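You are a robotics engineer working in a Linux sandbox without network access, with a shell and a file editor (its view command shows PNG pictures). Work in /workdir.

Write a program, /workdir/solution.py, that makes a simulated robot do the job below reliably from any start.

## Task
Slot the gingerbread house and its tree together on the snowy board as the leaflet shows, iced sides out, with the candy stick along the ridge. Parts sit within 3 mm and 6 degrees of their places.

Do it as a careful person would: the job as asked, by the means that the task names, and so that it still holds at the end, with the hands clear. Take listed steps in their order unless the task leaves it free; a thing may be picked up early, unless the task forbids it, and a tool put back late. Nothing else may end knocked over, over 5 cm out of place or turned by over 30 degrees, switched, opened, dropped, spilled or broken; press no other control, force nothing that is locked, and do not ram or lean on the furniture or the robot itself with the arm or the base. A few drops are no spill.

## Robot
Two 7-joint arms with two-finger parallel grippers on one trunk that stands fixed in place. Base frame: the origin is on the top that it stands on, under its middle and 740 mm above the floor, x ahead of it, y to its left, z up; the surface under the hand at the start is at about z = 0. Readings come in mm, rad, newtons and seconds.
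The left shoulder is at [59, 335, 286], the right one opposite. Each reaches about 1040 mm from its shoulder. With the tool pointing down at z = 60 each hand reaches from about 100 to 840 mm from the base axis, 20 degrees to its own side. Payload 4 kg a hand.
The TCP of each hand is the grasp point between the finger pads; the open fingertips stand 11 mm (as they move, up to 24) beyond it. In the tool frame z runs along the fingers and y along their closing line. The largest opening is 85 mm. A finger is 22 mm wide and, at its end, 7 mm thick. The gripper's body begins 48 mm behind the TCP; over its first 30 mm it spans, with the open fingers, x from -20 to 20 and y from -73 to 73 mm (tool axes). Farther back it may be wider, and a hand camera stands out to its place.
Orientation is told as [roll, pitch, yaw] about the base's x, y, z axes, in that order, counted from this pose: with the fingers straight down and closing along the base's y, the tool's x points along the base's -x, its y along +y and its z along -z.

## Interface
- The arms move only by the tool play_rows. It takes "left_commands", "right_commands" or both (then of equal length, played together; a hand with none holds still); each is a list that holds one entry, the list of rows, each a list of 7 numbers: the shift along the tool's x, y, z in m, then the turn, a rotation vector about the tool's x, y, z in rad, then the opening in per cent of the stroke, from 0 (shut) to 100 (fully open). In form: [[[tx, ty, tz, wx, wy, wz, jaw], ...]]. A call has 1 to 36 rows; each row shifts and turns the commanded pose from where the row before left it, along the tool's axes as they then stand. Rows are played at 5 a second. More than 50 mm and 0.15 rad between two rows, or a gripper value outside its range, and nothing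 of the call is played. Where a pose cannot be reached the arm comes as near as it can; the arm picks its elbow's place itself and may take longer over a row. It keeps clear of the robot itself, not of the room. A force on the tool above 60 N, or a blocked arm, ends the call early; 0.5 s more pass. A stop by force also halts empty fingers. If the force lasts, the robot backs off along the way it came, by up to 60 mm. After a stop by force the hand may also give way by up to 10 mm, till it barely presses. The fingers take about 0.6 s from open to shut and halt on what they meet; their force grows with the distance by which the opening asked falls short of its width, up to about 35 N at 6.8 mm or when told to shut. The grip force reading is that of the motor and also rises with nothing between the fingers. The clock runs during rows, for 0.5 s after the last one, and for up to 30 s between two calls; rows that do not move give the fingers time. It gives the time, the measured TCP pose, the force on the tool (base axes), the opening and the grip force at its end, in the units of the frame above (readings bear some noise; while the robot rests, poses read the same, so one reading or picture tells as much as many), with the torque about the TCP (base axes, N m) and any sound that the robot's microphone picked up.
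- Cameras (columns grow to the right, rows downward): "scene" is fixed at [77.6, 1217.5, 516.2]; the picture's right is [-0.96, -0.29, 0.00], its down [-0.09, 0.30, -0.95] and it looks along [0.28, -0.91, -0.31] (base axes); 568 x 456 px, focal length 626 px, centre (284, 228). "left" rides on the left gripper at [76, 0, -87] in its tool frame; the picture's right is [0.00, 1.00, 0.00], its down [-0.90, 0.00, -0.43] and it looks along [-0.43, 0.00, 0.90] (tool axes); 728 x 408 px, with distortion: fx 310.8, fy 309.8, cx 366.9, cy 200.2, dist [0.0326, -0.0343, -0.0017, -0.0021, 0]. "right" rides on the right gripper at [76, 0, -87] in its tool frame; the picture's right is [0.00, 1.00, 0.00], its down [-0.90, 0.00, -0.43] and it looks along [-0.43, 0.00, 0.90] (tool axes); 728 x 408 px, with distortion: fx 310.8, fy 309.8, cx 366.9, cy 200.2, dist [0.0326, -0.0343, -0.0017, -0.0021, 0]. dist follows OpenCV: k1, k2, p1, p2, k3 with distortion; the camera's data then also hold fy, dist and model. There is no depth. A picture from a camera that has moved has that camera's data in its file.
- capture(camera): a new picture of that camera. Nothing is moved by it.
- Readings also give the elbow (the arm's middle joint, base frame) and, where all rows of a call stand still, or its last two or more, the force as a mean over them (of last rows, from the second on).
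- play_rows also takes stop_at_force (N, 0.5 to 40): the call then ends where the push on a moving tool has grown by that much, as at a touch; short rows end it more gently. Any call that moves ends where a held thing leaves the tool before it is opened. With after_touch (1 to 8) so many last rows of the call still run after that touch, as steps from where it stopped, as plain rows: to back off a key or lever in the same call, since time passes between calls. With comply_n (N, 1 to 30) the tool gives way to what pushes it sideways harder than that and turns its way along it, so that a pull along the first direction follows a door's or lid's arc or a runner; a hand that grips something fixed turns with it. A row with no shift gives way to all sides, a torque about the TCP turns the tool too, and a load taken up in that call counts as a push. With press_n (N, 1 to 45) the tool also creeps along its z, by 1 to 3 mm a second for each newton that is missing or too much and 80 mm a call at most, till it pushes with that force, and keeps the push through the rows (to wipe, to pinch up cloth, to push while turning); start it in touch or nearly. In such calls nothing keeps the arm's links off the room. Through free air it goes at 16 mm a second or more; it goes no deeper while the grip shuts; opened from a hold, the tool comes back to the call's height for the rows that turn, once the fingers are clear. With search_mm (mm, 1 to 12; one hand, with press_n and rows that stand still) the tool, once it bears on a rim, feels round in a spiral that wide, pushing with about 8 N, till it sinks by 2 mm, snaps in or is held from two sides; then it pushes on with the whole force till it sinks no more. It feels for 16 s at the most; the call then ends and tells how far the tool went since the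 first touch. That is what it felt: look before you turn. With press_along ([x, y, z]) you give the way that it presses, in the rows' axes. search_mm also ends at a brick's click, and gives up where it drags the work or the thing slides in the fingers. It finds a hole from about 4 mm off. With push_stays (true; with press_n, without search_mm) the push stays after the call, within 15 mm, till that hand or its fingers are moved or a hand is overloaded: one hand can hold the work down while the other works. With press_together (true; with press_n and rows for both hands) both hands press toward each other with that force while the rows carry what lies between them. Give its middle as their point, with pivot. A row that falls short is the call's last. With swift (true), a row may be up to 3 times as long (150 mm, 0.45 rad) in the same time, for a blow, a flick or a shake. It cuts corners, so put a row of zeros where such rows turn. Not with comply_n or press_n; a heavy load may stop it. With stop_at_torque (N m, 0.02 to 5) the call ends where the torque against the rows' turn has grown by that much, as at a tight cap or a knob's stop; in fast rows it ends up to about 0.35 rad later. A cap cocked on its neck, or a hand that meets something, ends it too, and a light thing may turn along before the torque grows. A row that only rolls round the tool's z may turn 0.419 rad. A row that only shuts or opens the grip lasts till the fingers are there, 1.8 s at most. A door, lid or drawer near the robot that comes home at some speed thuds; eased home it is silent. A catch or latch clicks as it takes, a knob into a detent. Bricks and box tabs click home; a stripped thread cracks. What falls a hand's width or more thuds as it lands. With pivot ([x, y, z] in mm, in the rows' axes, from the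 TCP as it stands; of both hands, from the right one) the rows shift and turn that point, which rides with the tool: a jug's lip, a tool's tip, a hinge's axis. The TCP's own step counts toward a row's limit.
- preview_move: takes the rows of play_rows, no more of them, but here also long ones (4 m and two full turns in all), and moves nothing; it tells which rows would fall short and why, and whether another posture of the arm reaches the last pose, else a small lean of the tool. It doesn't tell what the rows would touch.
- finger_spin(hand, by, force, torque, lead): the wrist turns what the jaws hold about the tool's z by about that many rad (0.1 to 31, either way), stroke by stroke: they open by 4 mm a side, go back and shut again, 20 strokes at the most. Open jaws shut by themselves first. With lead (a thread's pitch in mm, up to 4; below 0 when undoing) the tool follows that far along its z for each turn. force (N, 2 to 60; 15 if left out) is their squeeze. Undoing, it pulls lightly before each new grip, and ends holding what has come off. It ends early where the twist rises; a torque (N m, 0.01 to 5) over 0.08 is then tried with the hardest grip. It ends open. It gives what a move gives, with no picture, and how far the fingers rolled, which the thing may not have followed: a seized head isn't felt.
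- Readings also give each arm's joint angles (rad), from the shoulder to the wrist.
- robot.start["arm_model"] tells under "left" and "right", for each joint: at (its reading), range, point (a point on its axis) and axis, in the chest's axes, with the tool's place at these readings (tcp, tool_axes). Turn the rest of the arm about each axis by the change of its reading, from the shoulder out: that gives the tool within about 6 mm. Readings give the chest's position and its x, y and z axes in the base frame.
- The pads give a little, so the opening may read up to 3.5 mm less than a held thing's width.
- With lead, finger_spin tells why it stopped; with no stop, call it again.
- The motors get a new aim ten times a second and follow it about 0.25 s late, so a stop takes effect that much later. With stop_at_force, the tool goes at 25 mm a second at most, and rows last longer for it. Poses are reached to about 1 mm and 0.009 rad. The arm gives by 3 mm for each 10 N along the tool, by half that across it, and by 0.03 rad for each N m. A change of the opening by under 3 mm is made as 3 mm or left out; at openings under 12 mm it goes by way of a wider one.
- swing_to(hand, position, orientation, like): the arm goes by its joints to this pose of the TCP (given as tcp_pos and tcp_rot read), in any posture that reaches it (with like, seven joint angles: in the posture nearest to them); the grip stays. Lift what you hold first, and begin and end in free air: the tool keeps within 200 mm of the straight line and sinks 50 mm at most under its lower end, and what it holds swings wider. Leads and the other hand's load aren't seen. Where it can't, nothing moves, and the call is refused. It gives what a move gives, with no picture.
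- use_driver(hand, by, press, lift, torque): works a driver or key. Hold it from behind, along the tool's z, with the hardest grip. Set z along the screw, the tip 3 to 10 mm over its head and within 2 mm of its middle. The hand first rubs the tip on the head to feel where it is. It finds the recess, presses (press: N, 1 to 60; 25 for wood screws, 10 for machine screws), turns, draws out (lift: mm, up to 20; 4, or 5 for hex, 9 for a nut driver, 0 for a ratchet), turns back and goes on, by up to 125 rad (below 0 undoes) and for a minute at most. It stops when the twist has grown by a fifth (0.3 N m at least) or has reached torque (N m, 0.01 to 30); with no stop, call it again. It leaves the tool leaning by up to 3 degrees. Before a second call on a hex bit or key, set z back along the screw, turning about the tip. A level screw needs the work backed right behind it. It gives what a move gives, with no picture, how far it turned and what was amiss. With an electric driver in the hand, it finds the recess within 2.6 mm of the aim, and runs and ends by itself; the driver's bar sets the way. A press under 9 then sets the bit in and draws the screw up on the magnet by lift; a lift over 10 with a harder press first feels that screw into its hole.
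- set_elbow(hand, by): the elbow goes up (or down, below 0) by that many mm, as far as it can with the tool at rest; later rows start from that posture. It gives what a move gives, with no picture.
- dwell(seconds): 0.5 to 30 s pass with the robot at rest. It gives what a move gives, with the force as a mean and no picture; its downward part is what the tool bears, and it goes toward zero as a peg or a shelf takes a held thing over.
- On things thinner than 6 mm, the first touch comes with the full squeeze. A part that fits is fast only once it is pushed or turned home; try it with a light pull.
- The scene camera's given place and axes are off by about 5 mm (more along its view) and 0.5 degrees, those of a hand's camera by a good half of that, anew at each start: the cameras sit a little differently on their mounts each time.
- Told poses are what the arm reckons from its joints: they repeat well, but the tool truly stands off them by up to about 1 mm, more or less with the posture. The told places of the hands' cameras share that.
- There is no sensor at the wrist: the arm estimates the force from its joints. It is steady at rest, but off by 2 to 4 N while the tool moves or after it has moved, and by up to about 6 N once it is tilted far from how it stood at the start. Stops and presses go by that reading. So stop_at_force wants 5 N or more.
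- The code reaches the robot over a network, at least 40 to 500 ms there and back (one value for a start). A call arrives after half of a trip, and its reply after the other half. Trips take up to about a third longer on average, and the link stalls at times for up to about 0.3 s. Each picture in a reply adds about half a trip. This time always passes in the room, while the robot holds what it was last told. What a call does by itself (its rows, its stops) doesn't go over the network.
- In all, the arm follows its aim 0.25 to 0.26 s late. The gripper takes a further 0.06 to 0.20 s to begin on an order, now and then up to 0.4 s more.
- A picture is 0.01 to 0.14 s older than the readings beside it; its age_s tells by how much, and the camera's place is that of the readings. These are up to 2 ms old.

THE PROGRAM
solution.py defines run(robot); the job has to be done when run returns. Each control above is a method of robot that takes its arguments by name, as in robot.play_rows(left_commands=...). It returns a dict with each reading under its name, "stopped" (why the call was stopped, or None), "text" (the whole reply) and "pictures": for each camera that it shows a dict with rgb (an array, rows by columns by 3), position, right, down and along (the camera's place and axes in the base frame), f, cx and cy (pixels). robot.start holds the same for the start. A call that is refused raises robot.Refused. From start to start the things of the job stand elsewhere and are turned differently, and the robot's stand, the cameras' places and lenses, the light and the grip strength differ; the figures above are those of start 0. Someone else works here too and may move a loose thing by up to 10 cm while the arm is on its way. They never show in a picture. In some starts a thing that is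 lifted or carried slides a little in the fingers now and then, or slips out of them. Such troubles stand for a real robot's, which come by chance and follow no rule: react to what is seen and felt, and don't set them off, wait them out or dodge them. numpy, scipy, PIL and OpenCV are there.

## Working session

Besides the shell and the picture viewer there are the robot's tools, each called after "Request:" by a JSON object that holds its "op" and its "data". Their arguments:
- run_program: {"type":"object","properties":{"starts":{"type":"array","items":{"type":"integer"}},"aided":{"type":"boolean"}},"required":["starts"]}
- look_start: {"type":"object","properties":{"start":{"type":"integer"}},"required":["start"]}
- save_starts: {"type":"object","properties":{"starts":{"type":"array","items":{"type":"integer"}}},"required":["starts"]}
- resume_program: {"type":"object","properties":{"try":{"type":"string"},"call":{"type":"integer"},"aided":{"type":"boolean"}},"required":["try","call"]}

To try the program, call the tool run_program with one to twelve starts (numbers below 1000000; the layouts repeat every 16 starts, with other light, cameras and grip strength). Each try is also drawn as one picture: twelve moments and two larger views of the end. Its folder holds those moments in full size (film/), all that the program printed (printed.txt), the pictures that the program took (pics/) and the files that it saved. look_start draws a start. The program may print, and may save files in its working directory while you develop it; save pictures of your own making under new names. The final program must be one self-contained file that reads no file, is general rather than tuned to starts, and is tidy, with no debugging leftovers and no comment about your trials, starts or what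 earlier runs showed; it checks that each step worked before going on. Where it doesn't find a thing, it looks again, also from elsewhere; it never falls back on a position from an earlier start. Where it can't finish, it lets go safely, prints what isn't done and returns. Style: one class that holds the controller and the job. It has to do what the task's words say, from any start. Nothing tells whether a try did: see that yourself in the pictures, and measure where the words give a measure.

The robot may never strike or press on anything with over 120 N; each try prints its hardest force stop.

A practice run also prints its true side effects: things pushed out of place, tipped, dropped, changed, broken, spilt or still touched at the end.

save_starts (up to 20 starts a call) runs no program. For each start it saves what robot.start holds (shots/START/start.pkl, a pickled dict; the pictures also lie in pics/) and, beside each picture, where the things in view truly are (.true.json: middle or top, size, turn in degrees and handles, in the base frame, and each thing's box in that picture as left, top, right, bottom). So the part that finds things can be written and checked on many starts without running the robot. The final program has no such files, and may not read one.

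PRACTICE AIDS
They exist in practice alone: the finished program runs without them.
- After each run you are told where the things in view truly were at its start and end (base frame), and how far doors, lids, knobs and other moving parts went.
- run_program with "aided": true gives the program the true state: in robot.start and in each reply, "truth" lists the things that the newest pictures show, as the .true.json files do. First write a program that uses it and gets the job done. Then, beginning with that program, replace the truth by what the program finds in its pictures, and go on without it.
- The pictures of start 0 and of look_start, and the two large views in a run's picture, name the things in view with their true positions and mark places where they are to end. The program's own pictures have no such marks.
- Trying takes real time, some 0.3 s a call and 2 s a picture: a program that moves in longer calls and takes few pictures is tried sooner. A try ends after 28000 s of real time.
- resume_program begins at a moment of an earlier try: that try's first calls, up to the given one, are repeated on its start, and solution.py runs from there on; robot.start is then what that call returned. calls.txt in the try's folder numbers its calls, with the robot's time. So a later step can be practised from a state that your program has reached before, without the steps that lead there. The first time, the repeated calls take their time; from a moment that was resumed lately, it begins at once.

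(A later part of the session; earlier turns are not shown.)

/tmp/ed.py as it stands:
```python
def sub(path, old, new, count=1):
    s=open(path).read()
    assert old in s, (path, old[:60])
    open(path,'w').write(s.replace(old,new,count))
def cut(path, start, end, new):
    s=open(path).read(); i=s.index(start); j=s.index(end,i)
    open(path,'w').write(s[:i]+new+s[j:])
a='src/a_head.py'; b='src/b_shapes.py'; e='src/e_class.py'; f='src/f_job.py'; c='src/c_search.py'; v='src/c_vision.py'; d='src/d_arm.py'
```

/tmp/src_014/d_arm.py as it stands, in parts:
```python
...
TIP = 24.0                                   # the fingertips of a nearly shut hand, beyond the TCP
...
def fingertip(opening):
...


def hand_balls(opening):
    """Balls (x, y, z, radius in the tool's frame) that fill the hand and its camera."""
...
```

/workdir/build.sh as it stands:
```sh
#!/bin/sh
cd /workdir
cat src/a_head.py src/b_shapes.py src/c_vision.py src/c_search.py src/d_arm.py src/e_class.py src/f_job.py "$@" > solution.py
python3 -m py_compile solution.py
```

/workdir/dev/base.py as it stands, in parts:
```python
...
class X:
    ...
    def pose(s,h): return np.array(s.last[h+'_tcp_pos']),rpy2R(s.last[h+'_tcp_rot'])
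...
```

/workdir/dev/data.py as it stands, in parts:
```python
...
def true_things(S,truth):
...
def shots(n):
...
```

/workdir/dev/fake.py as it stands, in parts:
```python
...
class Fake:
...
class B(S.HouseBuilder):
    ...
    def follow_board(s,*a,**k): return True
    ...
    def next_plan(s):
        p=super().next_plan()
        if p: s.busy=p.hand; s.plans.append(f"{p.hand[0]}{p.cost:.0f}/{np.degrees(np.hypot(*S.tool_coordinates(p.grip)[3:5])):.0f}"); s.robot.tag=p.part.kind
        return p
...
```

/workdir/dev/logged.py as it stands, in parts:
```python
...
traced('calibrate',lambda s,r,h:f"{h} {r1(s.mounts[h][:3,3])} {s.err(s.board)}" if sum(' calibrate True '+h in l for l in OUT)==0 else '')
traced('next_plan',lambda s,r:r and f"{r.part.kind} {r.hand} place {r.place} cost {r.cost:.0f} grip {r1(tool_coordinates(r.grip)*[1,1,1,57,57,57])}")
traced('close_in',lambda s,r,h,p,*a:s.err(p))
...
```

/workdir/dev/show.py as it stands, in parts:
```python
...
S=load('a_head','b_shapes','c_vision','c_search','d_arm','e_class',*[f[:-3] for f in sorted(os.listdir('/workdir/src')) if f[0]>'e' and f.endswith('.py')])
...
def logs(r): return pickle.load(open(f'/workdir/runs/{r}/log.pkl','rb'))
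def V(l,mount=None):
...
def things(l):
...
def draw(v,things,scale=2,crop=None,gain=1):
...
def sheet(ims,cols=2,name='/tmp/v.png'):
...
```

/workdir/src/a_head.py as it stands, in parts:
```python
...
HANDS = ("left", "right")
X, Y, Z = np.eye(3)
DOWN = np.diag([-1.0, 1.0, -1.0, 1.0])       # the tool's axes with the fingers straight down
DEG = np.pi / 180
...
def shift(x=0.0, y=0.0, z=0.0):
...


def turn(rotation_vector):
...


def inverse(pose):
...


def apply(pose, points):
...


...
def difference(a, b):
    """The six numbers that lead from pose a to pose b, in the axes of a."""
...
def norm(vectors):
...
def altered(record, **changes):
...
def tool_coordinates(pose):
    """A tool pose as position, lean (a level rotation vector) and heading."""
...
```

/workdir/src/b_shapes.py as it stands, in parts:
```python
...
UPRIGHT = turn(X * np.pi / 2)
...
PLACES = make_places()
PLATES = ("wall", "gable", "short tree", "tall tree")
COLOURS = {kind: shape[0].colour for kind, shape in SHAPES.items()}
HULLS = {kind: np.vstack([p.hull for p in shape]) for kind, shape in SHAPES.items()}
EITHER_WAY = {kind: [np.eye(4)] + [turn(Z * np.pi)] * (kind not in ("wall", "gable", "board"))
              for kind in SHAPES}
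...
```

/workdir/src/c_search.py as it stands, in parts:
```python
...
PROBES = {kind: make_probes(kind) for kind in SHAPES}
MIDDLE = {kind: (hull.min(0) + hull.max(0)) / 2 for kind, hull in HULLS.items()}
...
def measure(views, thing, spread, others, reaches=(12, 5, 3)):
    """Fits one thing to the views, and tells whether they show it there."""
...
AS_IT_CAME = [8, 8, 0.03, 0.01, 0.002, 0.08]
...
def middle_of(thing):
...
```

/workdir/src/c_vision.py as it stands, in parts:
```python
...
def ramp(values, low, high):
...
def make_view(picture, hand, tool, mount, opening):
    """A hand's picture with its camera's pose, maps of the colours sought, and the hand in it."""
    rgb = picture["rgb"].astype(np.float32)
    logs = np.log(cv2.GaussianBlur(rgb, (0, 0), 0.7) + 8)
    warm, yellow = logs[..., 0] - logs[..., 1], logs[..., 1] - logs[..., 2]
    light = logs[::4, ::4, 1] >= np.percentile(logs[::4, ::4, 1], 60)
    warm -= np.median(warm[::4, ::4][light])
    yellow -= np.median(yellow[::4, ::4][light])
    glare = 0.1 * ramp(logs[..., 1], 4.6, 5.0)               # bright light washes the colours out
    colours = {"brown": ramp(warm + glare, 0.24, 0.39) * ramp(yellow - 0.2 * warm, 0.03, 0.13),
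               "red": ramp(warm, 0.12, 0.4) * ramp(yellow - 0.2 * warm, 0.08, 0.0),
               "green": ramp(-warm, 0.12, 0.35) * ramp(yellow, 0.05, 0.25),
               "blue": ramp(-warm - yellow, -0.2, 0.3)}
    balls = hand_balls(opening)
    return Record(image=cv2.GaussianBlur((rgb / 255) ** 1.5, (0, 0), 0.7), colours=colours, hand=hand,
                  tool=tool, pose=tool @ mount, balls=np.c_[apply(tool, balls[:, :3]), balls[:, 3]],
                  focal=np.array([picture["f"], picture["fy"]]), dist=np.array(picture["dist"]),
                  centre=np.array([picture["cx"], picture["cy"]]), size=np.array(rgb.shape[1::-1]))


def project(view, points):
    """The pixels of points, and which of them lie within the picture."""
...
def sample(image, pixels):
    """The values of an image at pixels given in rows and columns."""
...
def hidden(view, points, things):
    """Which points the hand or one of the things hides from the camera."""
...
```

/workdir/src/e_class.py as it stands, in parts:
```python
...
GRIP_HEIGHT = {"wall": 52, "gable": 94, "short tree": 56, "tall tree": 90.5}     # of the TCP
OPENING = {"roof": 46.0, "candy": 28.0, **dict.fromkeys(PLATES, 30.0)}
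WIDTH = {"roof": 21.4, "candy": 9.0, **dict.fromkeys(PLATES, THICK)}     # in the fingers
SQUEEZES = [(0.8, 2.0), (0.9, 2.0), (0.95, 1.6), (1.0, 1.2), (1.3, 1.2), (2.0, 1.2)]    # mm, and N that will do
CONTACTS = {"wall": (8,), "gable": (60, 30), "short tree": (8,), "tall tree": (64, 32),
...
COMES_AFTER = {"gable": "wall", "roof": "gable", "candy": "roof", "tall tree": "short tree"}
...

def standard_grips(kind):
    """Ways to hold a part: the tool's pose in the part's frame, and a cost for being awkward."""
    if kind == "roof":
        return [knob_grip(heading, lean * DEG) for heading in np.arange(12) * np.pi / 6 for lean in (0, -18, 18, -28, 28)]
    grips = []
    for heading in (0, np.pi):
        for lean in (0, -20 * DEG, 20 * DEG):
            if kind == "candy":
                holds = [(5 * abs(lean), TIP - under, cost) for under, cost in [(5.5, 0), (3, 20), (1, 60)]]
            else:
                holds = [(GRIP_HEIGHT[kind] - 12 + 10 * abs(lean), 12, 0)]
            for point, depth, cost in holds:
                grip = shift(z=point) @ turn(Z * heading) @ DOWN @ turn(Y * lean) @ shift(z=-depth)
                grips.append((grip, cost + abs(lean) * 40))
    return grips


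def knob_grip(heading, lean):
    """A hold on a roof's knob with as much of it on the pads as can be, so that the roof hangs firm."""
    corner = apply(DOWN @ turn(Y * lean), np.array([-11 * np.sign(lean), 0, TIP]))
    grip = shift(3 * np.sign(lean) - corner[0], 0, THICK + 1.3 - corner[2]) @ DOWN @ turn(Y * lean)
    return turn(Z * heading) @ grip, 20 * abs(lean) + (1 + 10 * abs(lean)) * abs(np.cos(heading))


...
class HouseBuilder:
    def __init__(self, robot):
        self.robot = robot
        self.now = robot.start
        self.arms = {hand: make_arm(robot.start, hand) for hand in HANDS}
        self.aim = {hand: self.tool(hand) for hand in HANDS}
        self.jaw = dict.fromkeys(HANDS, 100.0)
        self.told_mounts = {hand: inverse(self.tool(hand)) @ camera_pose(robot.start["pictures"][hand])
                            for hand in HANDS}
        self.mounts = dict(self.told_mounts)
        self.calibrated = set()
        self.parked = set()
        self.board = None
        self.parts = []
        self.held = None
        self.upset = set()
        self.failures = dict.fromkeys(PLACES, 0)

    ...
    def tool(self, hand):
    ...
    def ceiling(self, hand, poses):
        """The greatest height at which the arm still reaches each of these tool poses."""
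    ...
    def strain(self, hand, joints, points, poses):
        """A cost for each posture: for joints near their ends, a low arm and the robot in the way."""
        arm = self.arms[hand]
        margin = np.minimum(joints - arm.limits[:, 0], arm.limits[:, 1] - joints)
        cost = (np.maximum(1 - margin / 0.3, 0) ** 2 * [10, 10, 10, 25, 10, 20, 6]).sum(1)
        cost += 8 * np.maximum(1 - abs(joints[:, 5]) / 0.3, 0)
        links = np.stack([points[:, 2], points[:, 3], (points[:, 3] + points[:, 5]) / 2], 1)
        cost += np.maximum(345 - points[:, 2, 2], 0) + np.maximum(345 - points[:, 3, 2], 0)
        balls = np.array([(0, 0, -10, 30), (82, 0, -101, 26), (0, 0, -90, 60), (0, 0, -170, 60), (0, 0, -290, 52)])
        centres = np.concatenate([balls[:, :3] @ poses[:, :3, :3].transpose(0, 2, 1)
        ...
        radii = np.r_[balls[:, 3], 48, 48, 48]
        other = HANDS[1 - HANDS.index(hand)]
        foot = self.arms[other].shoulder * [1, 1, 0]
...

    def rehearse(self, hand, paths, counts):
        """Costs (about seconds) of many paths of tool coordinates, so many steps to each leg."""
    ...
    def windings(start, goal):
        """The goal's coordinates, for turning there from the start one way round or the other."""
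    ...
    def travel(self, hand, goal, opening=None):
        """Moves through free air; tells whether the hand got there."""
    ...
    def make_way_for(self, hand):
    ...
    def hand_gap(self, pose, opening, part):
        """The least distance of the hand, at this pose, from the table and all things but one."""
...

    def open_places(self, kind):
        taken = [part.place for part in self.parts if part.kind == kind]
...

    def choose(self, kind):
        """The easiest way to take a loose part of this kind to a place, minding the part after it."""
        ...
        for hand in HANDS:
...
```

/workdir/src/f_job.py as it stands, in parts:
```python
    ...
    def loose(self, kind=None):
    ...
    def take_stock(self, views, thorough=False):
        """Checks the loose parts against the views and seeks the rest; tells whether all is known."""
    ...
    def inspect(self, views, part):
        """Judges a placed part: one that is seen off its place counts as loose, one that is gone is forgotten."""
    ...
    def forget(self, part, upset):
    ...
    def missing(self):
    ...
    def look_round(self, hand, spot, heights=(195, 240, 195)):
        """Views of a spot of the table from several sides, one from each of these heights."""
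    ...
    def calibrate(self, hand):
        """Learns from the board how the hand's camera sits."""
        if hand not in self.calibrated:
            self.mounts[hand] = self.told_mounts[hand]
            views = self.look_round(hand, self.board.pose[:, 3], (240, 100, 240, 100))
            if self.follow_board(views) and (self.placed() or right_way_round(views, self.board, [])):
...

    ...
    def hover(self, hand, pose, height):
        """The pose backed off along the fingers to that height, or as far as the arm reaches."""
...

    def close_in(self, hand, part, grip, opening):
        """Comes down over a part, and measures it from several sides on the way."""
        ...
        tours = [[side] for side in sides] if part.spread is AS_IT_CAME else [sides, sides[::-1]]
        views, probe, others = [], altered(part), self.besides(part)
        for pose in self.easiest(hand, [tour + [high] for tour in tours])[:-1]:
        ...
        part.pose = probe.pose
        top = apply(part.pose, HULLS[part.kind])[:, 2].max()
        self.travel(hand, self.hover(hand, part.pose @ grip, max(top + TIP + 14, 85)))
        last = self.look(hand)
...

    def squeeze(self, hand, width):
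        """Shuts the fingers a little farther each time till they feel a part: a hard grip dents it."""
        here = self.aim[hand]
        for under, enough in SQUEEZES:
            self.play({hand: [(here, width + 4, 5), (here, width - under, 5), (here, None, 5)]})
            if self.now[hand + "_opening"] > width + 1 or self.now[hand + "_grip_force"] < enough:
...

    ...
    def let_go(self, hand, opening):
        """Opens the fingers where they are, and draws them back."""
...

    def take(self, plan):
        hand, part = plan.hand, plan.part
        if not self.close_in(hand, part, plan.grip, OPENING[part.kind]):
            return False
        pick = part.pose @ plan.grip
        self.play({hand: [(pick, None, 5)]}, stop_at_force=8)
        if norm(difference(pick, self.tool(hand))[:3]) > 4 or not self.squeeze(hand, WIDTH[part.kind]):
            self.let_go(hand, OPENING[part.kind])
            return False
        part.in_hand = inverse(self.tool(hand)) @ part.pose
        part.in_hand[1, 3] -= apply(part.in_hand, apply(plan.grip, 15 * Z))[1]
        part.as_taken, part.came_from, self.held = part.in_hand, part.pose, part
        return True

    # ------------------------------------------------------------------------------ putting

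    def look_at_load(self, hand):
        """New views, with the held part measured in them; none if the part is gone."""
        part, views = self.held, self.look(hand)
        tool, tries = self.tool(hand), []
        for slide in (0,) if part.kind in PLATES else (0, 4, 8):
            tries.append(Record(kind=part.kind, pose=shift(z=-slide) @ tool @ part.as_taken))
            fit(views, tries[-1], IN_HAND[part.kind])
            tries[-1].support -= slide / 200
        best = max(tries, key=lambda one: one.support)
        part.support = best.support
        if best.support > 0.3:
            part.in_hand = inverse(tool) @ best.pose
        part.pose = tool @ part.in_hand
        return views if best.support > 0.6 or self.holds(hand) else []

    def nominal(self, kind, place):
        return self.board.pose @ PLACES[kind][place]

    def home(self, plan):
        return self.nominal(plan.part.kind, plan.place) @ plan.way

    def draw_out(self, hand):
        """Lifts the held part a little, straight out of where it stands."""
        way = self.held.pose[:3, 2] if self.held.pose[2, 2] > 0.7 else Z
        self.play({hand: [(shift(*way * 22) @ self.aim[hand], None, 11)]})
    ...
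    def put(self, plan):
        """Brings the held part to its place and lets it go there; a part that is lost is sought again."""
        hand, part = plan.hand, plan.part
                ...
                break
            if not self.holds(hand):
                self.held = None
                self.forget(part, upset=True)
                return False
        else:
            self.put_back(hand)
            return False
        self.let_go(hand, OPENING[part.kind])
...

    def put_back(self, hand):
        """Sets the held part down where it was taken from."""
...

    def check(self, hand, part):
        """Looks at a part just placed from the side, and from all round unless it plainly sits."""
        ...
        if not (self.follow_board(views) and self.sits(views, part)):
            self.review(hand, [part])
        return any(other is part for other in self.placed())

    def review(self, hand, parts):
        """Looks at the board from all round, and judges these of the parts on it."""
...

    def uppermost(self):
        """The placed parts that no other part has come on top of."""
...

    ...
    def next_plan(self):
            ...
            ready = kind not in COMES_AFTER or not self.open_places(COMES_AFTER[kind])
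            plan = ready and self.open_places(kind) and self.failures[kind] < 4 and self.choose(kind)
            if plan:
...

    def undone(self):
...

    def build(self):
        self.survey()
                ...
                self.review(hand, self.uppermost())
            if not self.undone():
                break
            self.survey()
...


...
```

```bash
cd /workdir; cat > /tmp/t16.py <<'EOF'
import sys; sys.path.insert(0,'/workdir/dev')
from show import *
R=[]
for n in list(range(16))+list(range(1000,1060)):
    st,truth=shots(n); b=S.HouseBuilder(S.Record(start=st)); T=true_things(S,truth)
    for h in S.HANDS:
        v=S.make_view(st['pictures'][h],h,b.tool(h),b.mounts[h],85); v.rgb=st['pictures'][h]['rgb']
        for t in T:
            p=S.altered(t); O=[o for o in T if o is not t]
            S.measure([v],p,[3,3,2,.01,.01,.02],O,(8,4,3))
            if p.shown>(150 if t.kind in('board','roof') else 50):
                pts=S.PROBES[t.kind][:36]; P=S.apply(p.pose,pts); px,ok=S.project(v,P); ok&=~S.hidden(v,P,O)
                c=S.sample(v.colours[S.COLOURS[t.kind]],px[None])[0][ok]
                if len(c)>8: R.append((t.kind,n,h[0],p.support,np.percentile(c,80)))
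for k in S.SHAPES:
    r=[x for x in R if x[0]==k]
    if not r: continue
    print(k,len(r),'support med %.2f'%np.median([x[3] for x in r]),'low:',[(x[1],x[2],round(float(x[3]),2)) for x in sorted(r,key=lambda x:x[3])[:4]],'colour low:',[(x[1],x[2],round(float(x[4]),2)) for x in sorted(r,key=lambda x:x[4])[:4]])
EOF
python3 /tmp/t16.py
```

```text
wall 239 support med 0.93 low: [(1026, 'l', 0.0), (1018, 'l', 0.17), (1010, 'l', 0.32), (1008, 'l', 0.44)] colour low: [(1018, 'l', 0.0), (1026, 'l', 0.0), (1010, 'l', 0.02), (0, 'l', 1.0)]
gable 151 support med 0.88 low: [(1032, 'l', 0.65), (1043, 'r', 0.67), (1026, 'l', 0.68), (8, 'l', 0.7)] colour low: [(0, 'l', 1.0), (0, 'r', 1.0), (1, 'l', 1.0), (1, 'r', 1.0)]
short tree 138 support med 0.87 low: [(1047, 'l', 0.53), (1029, 'r', 0.66), (1031, 'r', 0.71), (1056, 'l', 0.72)] colour low: [(1047, 'l', 0.74), (1052, 'l', 0.82), (1034, 'l', 0.93), (1010, 'l', 0.97)]
tall tree 36 support med 0.84 low: [(1027, 'r', 0.73), (1035, 'r', 0.74), (1001, 'l', 0.74), (1029, 'r', 0.76)] colour low: [(1059, 'r', 0.96), (1, 'l', 1.0), (2, 'r', 1.0), (3, 'r', 1.0)]
roof 100 support med 0.82 low: [(1057, 'l', 0.66), (1014, 'r', 0.66), (1039, 'l', 0.66), (6, 'r', 0.67)] colour low: [(1059, 'l', 0.79), (1052, 'l', 0.8), (5, 'l', 0.89), (1014, 'r', 0.91)]
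candy 11 support med 0.60 low: [(1043, 'r', 0.3), (3, 'r', 0.54), (1059, 'r', 0.54), (1011, 'l', 0.55)] colour low: [(1043, 'r', 0.34), (1059, 'r', 0.42), (1059, 'l', 0.56), (1011, 'r', 0.58)]
board 143 support med 0.99 low: [(1005, 'r', 0.88), (11, 'r', 0.9), (1015, 'l', 0.91), (1011, 'l', 0.91)] colour low: [(1059, 'r', 0.95), (0, 'l', 1.0), (1, 'l', 1.0), (1, 'r', 1.0)]
```

```bash
cd /workdir; python3 - <<'EOF'
import sys; sys.path.insert(0,'/workdir/dev')
from show import *
ims=[]
for n,h in [(1026,'left'),(1018,'left'),(1047,'left'),(1059,'right'),(1043,'right'),(1052,'left')]:
    st,truth=shots(n); b=S.HouseBuilder(S.Record(start=st))
    v=S.make_view(st['pictures'][h],h,b.tool(h),b.mounts[h],85); rgb=st['pictures'][h]['rgb']
    ims+=[cv2.resize(i[:300],None,fx=.6,fy=.6,interpolation=cv2.INTER_AREA) for i in (rgb,(np.dstack([v.colours['brown'],v.colours['red'],v.colours['green']])*255).astype(np.uint8))]
sheet(ims,4)
EOF
```

```text
(no output)
```

View /tmp/v.png

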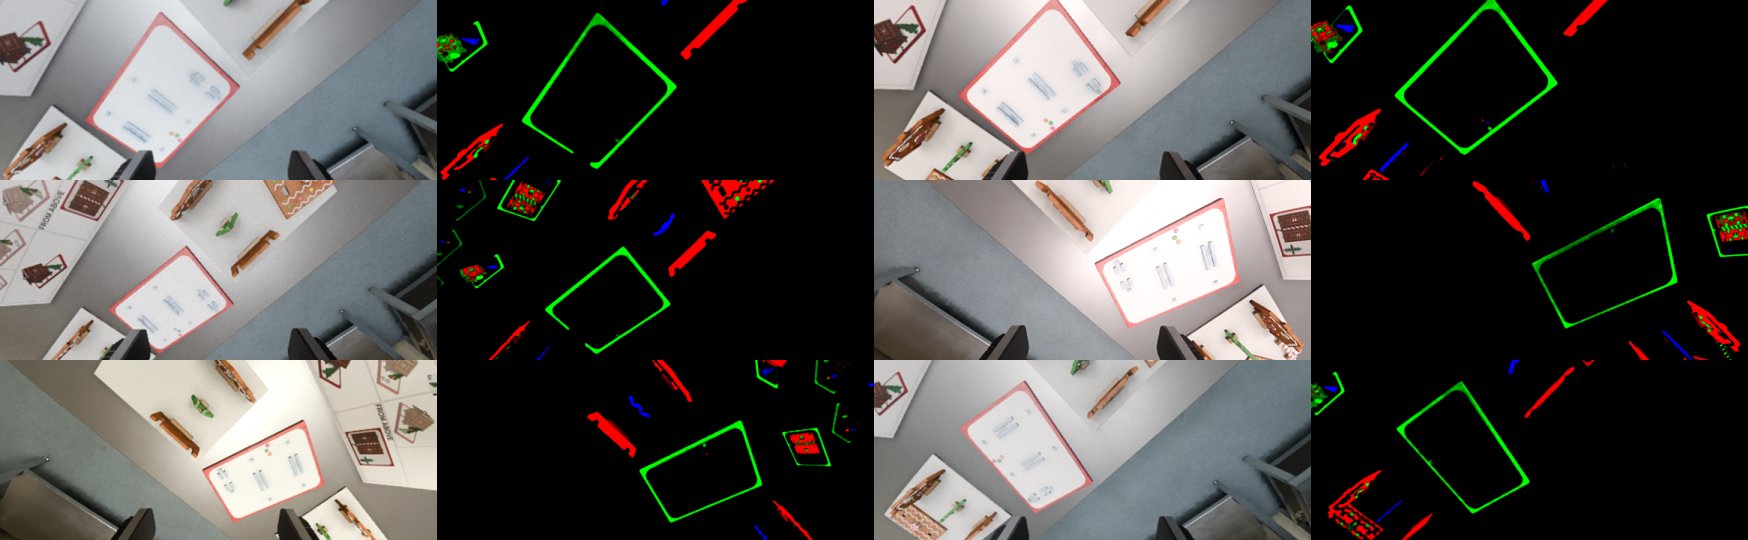

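```bash
cd /workdir; cat > /tmp/e4.py <<'EOF'
exec(open('/tmp/ed.py').read())
cut(v,'    warm, yellow = logs[','''               "red": ramp''','''    tints = -np.diff(logs)
    light = logs[::4, ::4, 1] >= np.percentile(logs[::4, ::4, 1], 60)
    tints -= np.median(tints[::4, ::4][light], 0)
    tints *= 1 + 0.7 * ramp(logs[..., 1:2], 4.6, 5.4)        # bright light washes the colours out
    warm, yellow = tints[..., 0], tints[..., 1]
    colours = {"brown": ramp(warm, 0.25, 0.41) * ramp(yellow - 0.2 * warm, 0.03, 0.15),
''')
EOF
python3 /tmp/e4.py; python3 /tmp/t16.py; cat > /tmp/t17.py <<'EOF'
# replay the first survey of logged runs
import sys,glob; sys.path.insert(0,'/workdir/dev')
from show import *
import time
for r in sys.argv[1:]:
    L=logs(r); n=int(r.split('start')[1]); st,_=shots(n%16); b=S.HouseBuilder(S.Record(start=st)); Ls=[l for l in L if l['tag']=='survey'][:4]
    for l in Ls[:2]: b.mounts[l['hand']]=l['mount']
    t0=time.time(); ok=b.take_stock([V(l) for l in Ls]); T=true_things(S,[t for l in Ls for t in l['truth']])
    e=[(min(S.norm(S.middle_of(p)-S.middle_of(t)) for t in T if t.kind==p.kind),p.kind,p.support) for p in b.things()]
    flips=[p.kind for p in b.things() if p.kind in('wall','gable','board') and min([t for t in T if t.kind==p.kind],key=lambda t:S.norm(t.pose[:3,3]-p.pose[:3,3])).pose[:3,0]@p.pose[:3,0]<0]
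    print(r,ok,b.missing(),'worst %.1f %s'%max(e)[:2],'weakest %.2f %s'%min((s,k) for _,k,s in e),flips,'%.1fs'%(time.time()-t0))
EOF
python3 /tmp/t17.py $(ls runs | grep -E "^01[245]")
```

```text
wall 240 support med 0.93 low: [(1026, 'l', 0.0), (1018, 'l', 0.13), (1010, 'l', 0.31), (1008, 'l', 0.46)] colour low: [(1010, 'l', 0.0), (1018, 'l', 0.0), (1026, 'l', 0.0), (0, 'l', 1.0)]
gable 151 support med 0.88 low: [(1032, 'l', 0.63), (1043, 'r', 0.67), (1026, 'l', 0.68), (6, 'l', 0.71)] colour low: [(0, 'l', 1.0), (0, 'r', 1.0), (1, 'l', 1.0), (1, 'r', 1.0)]
short tree 138 support med 0.87 low: [(1047, 'l', 0.64), (1029, 'r', 0.66), (1031, 'r', 0.71), (1056, 'l', 0.72)] colour low: [(1047, 'l', 0.85), (0, 'l', 1.0), (1, 'l', 1.0), (1, 'r', 1.0)]
tall tree 37 support med 0.83 low: [(1035, 'r', 0.71), (1027, 'r', 0.73), (1001, 'l', 0.74), (1029, 'r', 0.76)] colour low: [(1, 'l', 1.0), (2, 'r', 1.0), (3, 'r', 1.0), (4, 'r', 1.0)]
roof 100 support med 0.79 low: [(8, 'r', 0.43), (1000, 'r', 0.47), (1043, 'l', 0.55), (1014, 'r', 0.59)] colour low: [(1052, 'l', 0.66), (1059, 'l', 0.78), (5, 'l', 0.78), (1014, 'r', 0.81)]
candy 11 support med 0.68 low: [(1043, 'r', 0.43), (3, 'r', 0.58), (1011, 'l', 0.64), (1045, 'l', 0.67)] colour low: [(1043, 'r', 0.65), (1059, 'r', 0.85), (1027, 'l', 0.9), (1011, 'r', 0.94)]
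board 143 support med 0.99 low: [(1005, 'r', 0.89), (11, 'r', 0.9), (1011, 'l', 0.9), (12, 'r', 0.91)] colour low: [(0, 'l', 1.0), (1, 'l', 1.0), (1, 'r', 1.0), (2, 'l', 1.0)]
012_start16 True [] worst 1.5 gable weakest 0.60 candy [] 3.4s
012_start17 True [] worst 3.4 roof weakest 0.69 candy [] 2.9s
012_start18 True [] worst 1.8 tall tree weakest 0.65 candy [] 3.1s
012_start19 True [] worst 1.5 short tree weakest 0.65 candy [] 3.4s
012_start20 True [] worst 3.2 gable weakest 0.77 candy [] 3.0s
012_start21 False [] worst 5.2 candy weakest 0.69 candy ['gable'] 3.0s
012_start22 True [] worst 4.0 gable weakest 0.59 candy [] 2.9s
012_start23 True [] worst 3.2 roof weakest 0.70 candy [] 3.4s
014_start24 True [] worst 4.8 roof weakest 0.70 candy [] 3.4s
014_start28 True [] worst 1.9 gable weakest 0.68 candy [] 3.0s
014_start29 True [] worst 3.1 roof weakest 0.66 candy [] 2.9s
015_start24 True [] worst 4.2 roof weakest 0.73 candy [] 2.9s
015_start25 True [] worst 2.3 roof weakest 0.59 candy [] 3.3s
015_start26 True [] worst 2.6 roof weakest 0.69 candy [] 2.9s
015_start27 True [] worst 3.8 roof weakest 0.71 candy [] 2.9s
015_start29 True [] worst 3.1 gable weakest 0.59 candy [] 2.8s
015_start30 True [] worst 4.4 roof weakest 0.73 candy [] 2.5s
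```

```bash
cd /workdir; python3 - <<'EOF'
import sys; sys.path.insert(0,'/workdir/dev')
from show import *
ims=[]
for n,h in [(8,'right'),(1000,'right'),(1052,'left')]:
    st,truth=shots(n); b=S.HouseBuilder(S.Record(start=st)); T=true_things(S,truth)
    v=S.make_view(st['pictures'][h],h,b.tool(h),b.mounts[h],85); v.rgb=st['pictures'][h]['rgb']; R=[]
    for t in T:
        if t.kind=='roof': p=S.altered(t); S.measure([v],p,[3,3,2,.01,.01,.02],[o for o in T if o is not t],(8,4,3)); R.append(p); print(n,p.shown,p.support,S.difference(t.pose,p.pose))
    ims+=[draw(v,R,1),(np.dstack([v.colours['brown'],v.colours['red'],v.colours['green']])*255).astype(np.uint8)]
sheet(ims,2)
EOF
```

```text
8 228 0.43492929559004934 [-1.67  2.24 -1.12  0.   -0.    0.  ]
8 0 0.0 [0. 0. 0. 0. 0. 0.]
1000 228 0.46917798226339774 [-7.8   7.01 -1.94  0.   -0.   -0.  ]
1000 0 0.0 [0. 0. 0. 0. 0. 0.]
1052 192 0.6949389775594076 [ 4.3   2.21  2.48  0.    0.01 -0.  ]
1052 6 1.0 [-2.23 -2.24 -0.14  0.   -0.   -0.  ]
```

View /tmp/v.png

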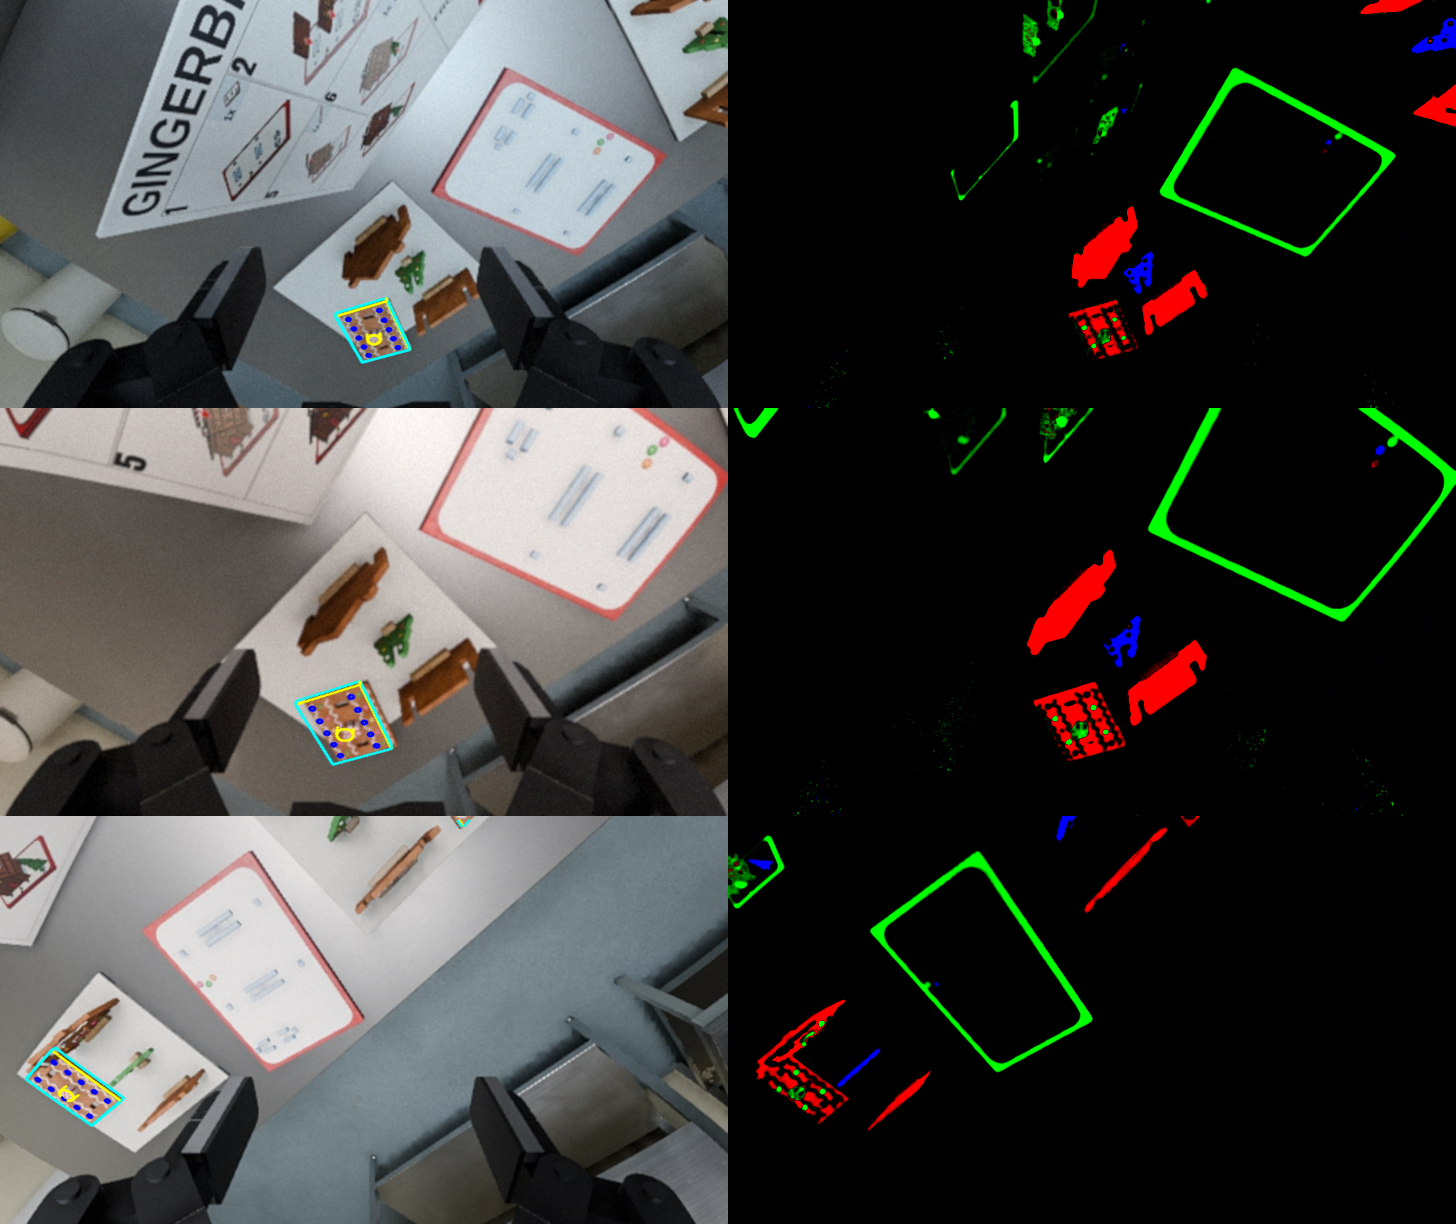

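```bash
cd /workdir; cp -r src /tmp/src_015b; cat > /tmp/e5.py <<'EOF'
exec(open('/tmp/ed.py').read())
sub(v,'ramp(warm, 0.25, 0.41)','ramp(warm, 0.23, 0.39)')
sub(e,'SQUEEZES = ','''PINCHES = {"wall": (60.0, 74.0, 0, (22, 0, 30)), "gable": (81.4, 83.6, np.pi / 2, (0, 0, 19.5)),
           **dict.fromkeys(("short tree", "tall tree"), (60.0, 74.0, np.pi / 2, (0, 0, 7)))}
MEETING = shift(430, 0, 260)                 # where one hand passes a plate to the other
SQUEEZES = ''')
cut(e,'def standard_grips(','def knob_grip(','''def make_grip(kind, pose, cost):
    """A way to hold a part: the tool's pose in the part's frame, and a cost for being awkward."""
    return Record(pose=pose, cost=cost, width=WIDTH[kind], opening=OPENING[kind], slide=0)


def standard_grips(kind):
    if kind == "roof":
        return [knob_grip(heading, lean * DEG) for heading in np.arange(12) * np.pi / 6 for lean in (0, -18, 18, -28, 28)]
    grips = []
    for heading in (0, np.pi):
        for lean in (0, -20 * DEG, 20 * DEG):
            if kind == "candy":
                holds = [(5 * abs(lean), TIP - under, cost) for under, cost in [(5.5, 0), (3, 20), (1, 60)]]
            else:
                holds = [(GRIP_HEIGHT[kind] - 12 + 10 * abs(lean), 12, 0)]
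            for point, depth, cost in holds:
                pose = shift(z=point) @ turn(Z * heading) @ DOWN @ turn(Y * lean) @ shift(z=-depth)
                grips.append(make_grip(kind, pose, cost + abs(lean) * 40))
    return grips


def edge_grips(plate):
    """Holds on two edges of a plate that lies flat; the fingers slide into a gable's slots."""
    width, opening, heading, (x, _, z) = PINCHES[plate.kind]
    face = turn(Z * np.pi * (plate.pose[2, 1] > 0))
    return [Record(pose=face @ shift(along, 0, z) @ UPRIGHT @ turn(Z * (heading + way)) @ DOWN @ shift(z=2.5 - fingertip(width)),
                   cost=0, width=width, opening=opening, slide=36 * (plate.kind == "gable"))
            for along in {x, -x} for way in (0, np.pi)]


''')
sub(e,'return turn(Z * heading) @ grip, 20 * abs(lean) + (1 + 10 * abs(lean)) * abs(np.cos(heading))','return make_grip("roof", turn(Z * heading) @ grip, 20 * abs(lean) + (1 + 10 * abs(lean)) * abs(np.cos(heading)))')
s=open(e).read(); s=s[:s.index('    def choose(self')]+'''    def plans(self, hand, part, grips, targets):
        """For each target that it can be done for, the easiest way for a hand to take a part there."""
        here, plans, paths = tool_coordinates(self.aim[hand]), [], []
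        for grip in grips:
            for target in targets:
                pick, put = part.pose @ grip.pose, target.pose @ grip.pose
                if all(self.ceiling(hand, pose) > pose[2, 3] for pose in (pick, put)):
                    cost = grip.cost + 6 * (hand in self.parked) + 5 * (part.kind == "roof" and put[2, 0] < 0)
                    for there in self.windings(here, tool_coordinates(pick)):
                        for home in self.windings(there, tool_coordinates(put)):
                            up = [np.r_[spot[:2], spot[2] + 100, spot[3:]] for spot in (there, home)]
                            paths.append([here, up[0], there, up[0], up[1], home])
                            plans.append(altered(target, hand=hand, part=part, grip=grip, ends=(pick, put), cost=cost))
        for plan, cost in zip(plans, self.rehearse(hand, np.array(paths), [6, 1, 1, 6, 1]) if plans else []):
            plan.cost += cost
        best = {}
        for plan in sorted(plans, key=lambda plan: plan.cost):
            if plan.place not in best and plan.cost < 400 and min(
                    self.hand_gap(pose, plan.grip.opening, part) for pose in plan.ends) > -1.5:
                best[plan.place] = plan
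        return list(best.values())

    def targets(self, kind):
        return [Record(place=place, way=way, pose=self.nominal(kind, place) @ way)
                for place in self.open_places(kind) for way in EITHER_WAY[kind]]

    def direct_plan(self, parts):
        """The easiest way to take one of these parts to a place, minding the part after it."""
        plans = [plan for hand in HANDS for part in parts
                 for plan in self.plans(hand, part, standard_grips(part.kind), self.targets(part.kind))]

        def with_next(plan):
            rest = [other.cost for other in plans if other.part is not plan.part and other.place != plan.place]
            return plan.cost + 0.95 * min(rest, default=500)

        return min(plans, key=with_next, default=None)

    def relay_plan(self, parts):
        """The easiest way to take one of these plates by its edges and hold it out to the other hand."""
        plans = []
        for hand, side in zip(HANDS, (0, np.pi)):
            for part in parts:
                if part.kind in PLATES and abs(part.pose[2, 1]) > 0.5:
                    face = turn(Z * np.pi * (part.pose[2, 1] < 0))
                    pose = MEETING @ turn(Z * side) @ turn(X * np.pi / 4) @ face @ shift(*-MIDDLE[part.kind])
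                    plans += self.plans(hand, part, edge_grips(part), [Record(place=None, pose=pose)])
        return min(plans, key=lambda plan: plan.cost, default=None)

    def choose(self, kind):
        """A plan for a loose part of this kind; one that has fallen goes first, as it may be in the way."""
        fallen = [part for part in self.loose(kind) if part.spread is not AS_IT_CAME]
        return self.direct_plan(fallen) or self.relay_plan(fallen) or self.direct_plan(self.loose(kind))

'''
open(e,'w').write(s)
sub(e,'other = HANDS[1 - HANDS.index(hand)]','other = OTHER[hand]',9)
sub(a,'X, Y, Z = np.eye(3)','OTHER = {"left": "right", "right": "left"}\nX, Y, Z = np.eye(3)')
sub(e,'        self.held = None\n','        self.held = None\n        self.stands = {}\n')
cut(f,'    def close_in(','        views, probe, others','''    def close_in(self, hand, part, grip):
        """Comes down over a part, and measures it from several sides on the way."""
        heights, opening = apply(part.pose, HULLS[part.kind])[:, 2], grip.opening
        high = self.hover(hand, part.pose @ grip.pose, max(195, heights.max() + 78))
        sides = [high @ turn(Z * angle) for angle in (-0.9, 0.9)]
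        tours = [[side] for side in sides] if part.spread is AS_IT_CAME else [sides, sides[::-1]]
''')
sub(f,'''        top = apply(part.pose, HULLS[part.kind])[:, 2].max()
        self.travel(hand, self.hover(hand, part.pose @ grip, max(top + TIP + 14, 85)))''','''        self.travel(hand, self.hover(hand, part.pose @ grip.pose, max(heights.max() + TIP + 14, 85)))''')
sub(f,'''    def squeeze(self, hand, width):''','''    def squeeze(self, hand, grip):''')
sub(f,'''        here = self.aim[hand]
        for under, enough in SQUEEZES:
            self.play({hand: [(here, width + 4, 5),''','''        here, width = self.aim[hand], grip.width
        for under, enough in SQUEEZES:
            self.play({hand: [(here, min(width + 4, grip.opening), 5),''')
cut(f,'    def take(self','    # ------------------------------------------------------------------------------ putting','''    def take(self, plan):
        hand, part, grip = plan.hand, plan.part, plan.grip
        if not self.close_in(hand, part, grip):
            return False
        if part.spread is AS_IT_CAME:
            self.stands[part.kind] = part.pose
        steps = [(part.pose @ grip.pose, None, 5)]
        if grip.slide:                           # pushing the plate a little squares it up
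            start, part.pose = part.pose @ shift(z=-grip.slide) @ grip.pose, part.pose @ shift(z=10)
            steps = [(shift(z=20) @ start, None, 10), (start, None, 3), (start, None, 3), (part.pose @ grip.pose, None, 2)]
        self.play({hand: steps}, stop_at_force=8)
        if norm(difference(steps[-1][0], self.tool(hand))[:3]) > 4 + grip.slide / 4 or not self.squeeze(hand, grip):
            self.let_go(hand, grip.opening)
            return False
        part.in_hand = inverse(grip.pose) if grip.slide else inverse(self.tool(hand)) @ part.pose
        part.in_hand[1, 3] -= apply(part.in_hand, apply(grip.pose, 15 * Z))[1]
        part.as_taken, self.held = part.in_hand, part
        return True

    def relay(self, plan):
        """Passes the plate that one hand has pinched to the other hand; gives the plan for that one."""
        giver, part, lay = plan.hand, plan.part, plan.part.pose
        self.play({giver: [(shift(z=30) @ self.aim[giver], None, 6)]})
        self.travel(giver, plan.pose @ inverse(part.in_hand))
        grips = [altered(grip, pose=shift(-plan.grip.pose[0, 3]) @ grip.pose)
                 for grip in standard_grips(part.kind) if not grip.cost]
        for _ in range(3):
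            self.held = part
            if not self.look_at_load(giver):
                return None
            self.held = None
            plans = self.plans(OTHER[giver], part, grips, self.targets(part.kind))
            onward = min(plans, key=lambda plan: plan.cost, default=None)
            if onward and self.take(onward):
                self.let_go(giver, plan.grip.opening)
                self.make_way_for(onward.hand)
                self.held = part
                return onward
        self.make_way_for(giver)
        self.held = part
        self.put_back(plan, lay)
        return None

''')
cut(f,'    def nominal(','    def home(','')
sub(e,'    def open_places(','''    def nominal(self, kind, place):
        return self.board.pose @ PLACES[kind][place]

    def open_places(''')
sub(f,'''            if not self.holds(hand):
                self.held = None
                self.forget(part, upset=True)
                return False
        else:
            self.put_back(hand)
''','''            if not self.holds(hand):
                return False
        else:
            self.put_back(plan, self.stands.get(part.kind, self.home(plan)))
''')
sub(f,'''        """Brings the held part to its place and lets it go there; a part that is lost is sought again."""''','''        """Brings the held part to its place, in several attempts if need be, and lets it go there."""''')
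sub(f,'''        self.let_go(hand, OPENING[part.kind])
        self.settle''','''        self.let_go(hand, plan.grip.opening)
        self.settle''')
cut(f,'    def put_back(','    def check(','''    def put_back(self, plan, pose):
        """Sets the held part down where it has stood before."""
        hand, part = plan.hand, plan.part
        self.draw_out(hand)
        down = pose @ inverse(part.in_hand)
        self.travel(hand, shift(z=25) @ down)
        self.play({hand: [(down, None, 3)]}, stop_at_force=7)
        part.pose = self.tool(hand) @ part.in_hand
        self.let_go(hand, plan.grip.opening)

''')
sub(f,'self.review(hand, [part])','self.review(hand, middle, [part])')
cut(f,'    def review(','    def uppermost(','''    def review(self, hand, spot, parts):
        """Looks round a spot, and judges those of these placed parts that are near; tells whether all is known."""
        views = self.look_round(hand, spot)
        self.take_stock(views)
        if self.follow_board(views):
            for part in parts:
                if norm(middle_of(part)[:2] - spot[:2]) < 150:
                    self.inspect(views, part)
        return not self.missing() or self.take_stock(views)

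''')
sub(f,'self.failures[kind] < 4','self.failures[kind] < 6')
cut(f,'    def build(self','''            if not self.undone():
                break''','''    def carry_out(self, plan):
        """Takes a part to its place; if that fails, finds out how things stand."""
        part, done = plan.part, False
        hands = [plan.hand] if plan.place is not None else [OTHER[plan.hand], plan.hand]
        if all(self.calibrate(hand) for hand in hands) and self.take(plan):
            onward = self.relay(plan) if plan.place is None else plan
            done = onward and self.put(onward)
        if self.held:                            # it has slipped out of the fingers
            self.held = None
            self.forget(part, upset=True)
        if not done:
            self.failures[part.kind] += 1
            hand = self.working_hand()
            if not self.review(hand, self.aim[hand][:3, 3], self.uppermost()):
                self.survey()

    def working_hand(self):
        """The hand that is nearer to the board, with the other one out of its way."""
        hand = min(HANDS, key=lambda hand: (hand in self.parked, norm((self.aim[hand] - self.board.pose)[:2, 3])))
        self.make_way_for(hand)
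        return hand

    def build(self):
        self.survey()
        for _ in range(2):
            while self.board and (plan := self.next_plan()):
                self.carry_out(plan)
            if not self.undone():
                self.review(self.working_hand(), self.board.pose[:3, 3], self.uppermost())
''')
sub(f,'''        if hand not in self.calibrated:
            self.mounts[hand] = self.told_mounts[hand]''','''        if hand not in self.calibrated:
            self.make_way_for(hand)
            self.mounts[hand] = self.told_mounts[hand]''')
sub(f,'''        if all(self.calibrate(hand) for hand in hands) and self.take(plan):
''','''        ready = all(self.calibrate(hand) for hand in hands)
        self.make_way_for(plan.hand)
        if ready and self.take(plan):
''')
sub('dev/logged.py','tool_coordinates(r.grip)','tool_coordinates(r.grip.pose)')
sub('dev/fake.py','tool_coordinates(p.grip)','tool_coordinates(p.grip.pose)')
EOF
python3 /tmp/e5.py && ./build.sh dev/logged.py && python3 dev/fake.py 2 0 3 5 8 13
cat > dev/fake2.py <<'EOF'
# relay rehearsal: one plate lies flat at random
import sys; sys.path.insert(0,'/workdir/dev')
from fake import *
import io,contextlib
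rng=np.random.default_rng(int(sys.argv[1]))
class C(B):
    def take_stock(s,views,thorough=False):
        first=s.board is None; r=super().take_stock(views)
        if first:
            p=[p for p in s.parts if p.kind==s.kind][rng.integers(1+(s.kind in('wall','gable')))]
            xy=p.pose[:2,3]+(s.board.pose-p.pose)[:2,3]*rng.uniform(.2,.5)
            p.pose=S.shift(*xy,17.5)@S.turn(S.Z*rng.uniform(0,6.3))@S.turn(S.X*rng.choice([-1,1])*np.pi/2)@S.shift(*-S.MIDDLE[p.kind]); p.spread=S.ANY_WAY
            s.parts=[q for q in s.parts if q is p or q.kind==s.kind or q.kind==S.COMES_AFTER.get(s.kind)]
        return r
    def holds(s,h): return True
    def squeeze(s,h,g): s.jaw[h]=g.width/.85; s.busy=h; return True
    def relay(s,plan):
        s.robot.tag='relay'; s.gap=1e9; r=super().relay(plan); s.plans.append(f'-> {r and r.hand[0]}{r and round(r.cost)} gap {s.gap:.0f}'); return r
    def play(s,steps,**k):
        r=super().play(steps,**k)
        a,b=[S.hand_balls(s.jaw[h]*.85) for h in S.HANDS]; A,Bb=S.apply(s.aim['left'],a[:,:3]),S.apply(s.aim['right'],b[:,:3])
        s.gap=min(getattr(s,'gap',1e9),(S.norm(A[:,None]-Bb)-a[:,3:]-b[:,3]).min()); return r
    def review(s,*a): return True
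    def survey(s):
        if s.board is None: super().survey()
for n in range(int(sys.argv[2])):
    f=Fake(n%16); b=f.b=C(f); b.plans=[]; b.stations=2; b.kind=S.PLATES[n%4]
    with contextlib.redirect_stdout(io.StringIO()): b.build()
    print(n,b.kind,{k:v[:2]+v[2:] for k,v in f.worst.items() if k!='miss' or v[0]<0},' '.join(b.plans),b.open_places(b.kind))
EOF
python3 dev/fake2.py 0 16
```

```text
Traceback (most recent call last):
  File "/workdir/dev/fake.py", line 65, in <module>
    with contextlib.redirect_stdout(o): b.build()
                                        ~~~~~~~^^
  File "S", line 1530, in build
  File "/workdir/dev/fake.py", line 58, in next_plan
    p=super().next_plan()
  File "S", line 1495, in next_plan
  File "S", line 1108, in choose
  File "S", line 1086, in direct_plan
TypeError: 'list' object is not callable
Traceback (most recent call last):
  File "/workdir/dev/fake2.py", line 28, in <module>
    with contextlib.redirect_stdout(io.StringIO()): b.build()
                                                    ~~~~~~~^^
  File "S", line 1530, in build
  File "/workdir/dev/fake.py", line 58, in next_plan
    p=super().next_plan()
  File "S", line 1495, in next_plan
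  File "S", line 1108, in choose
  File "S", line 1086, in direct_plan
TypeError: 'list' object is not callable
```

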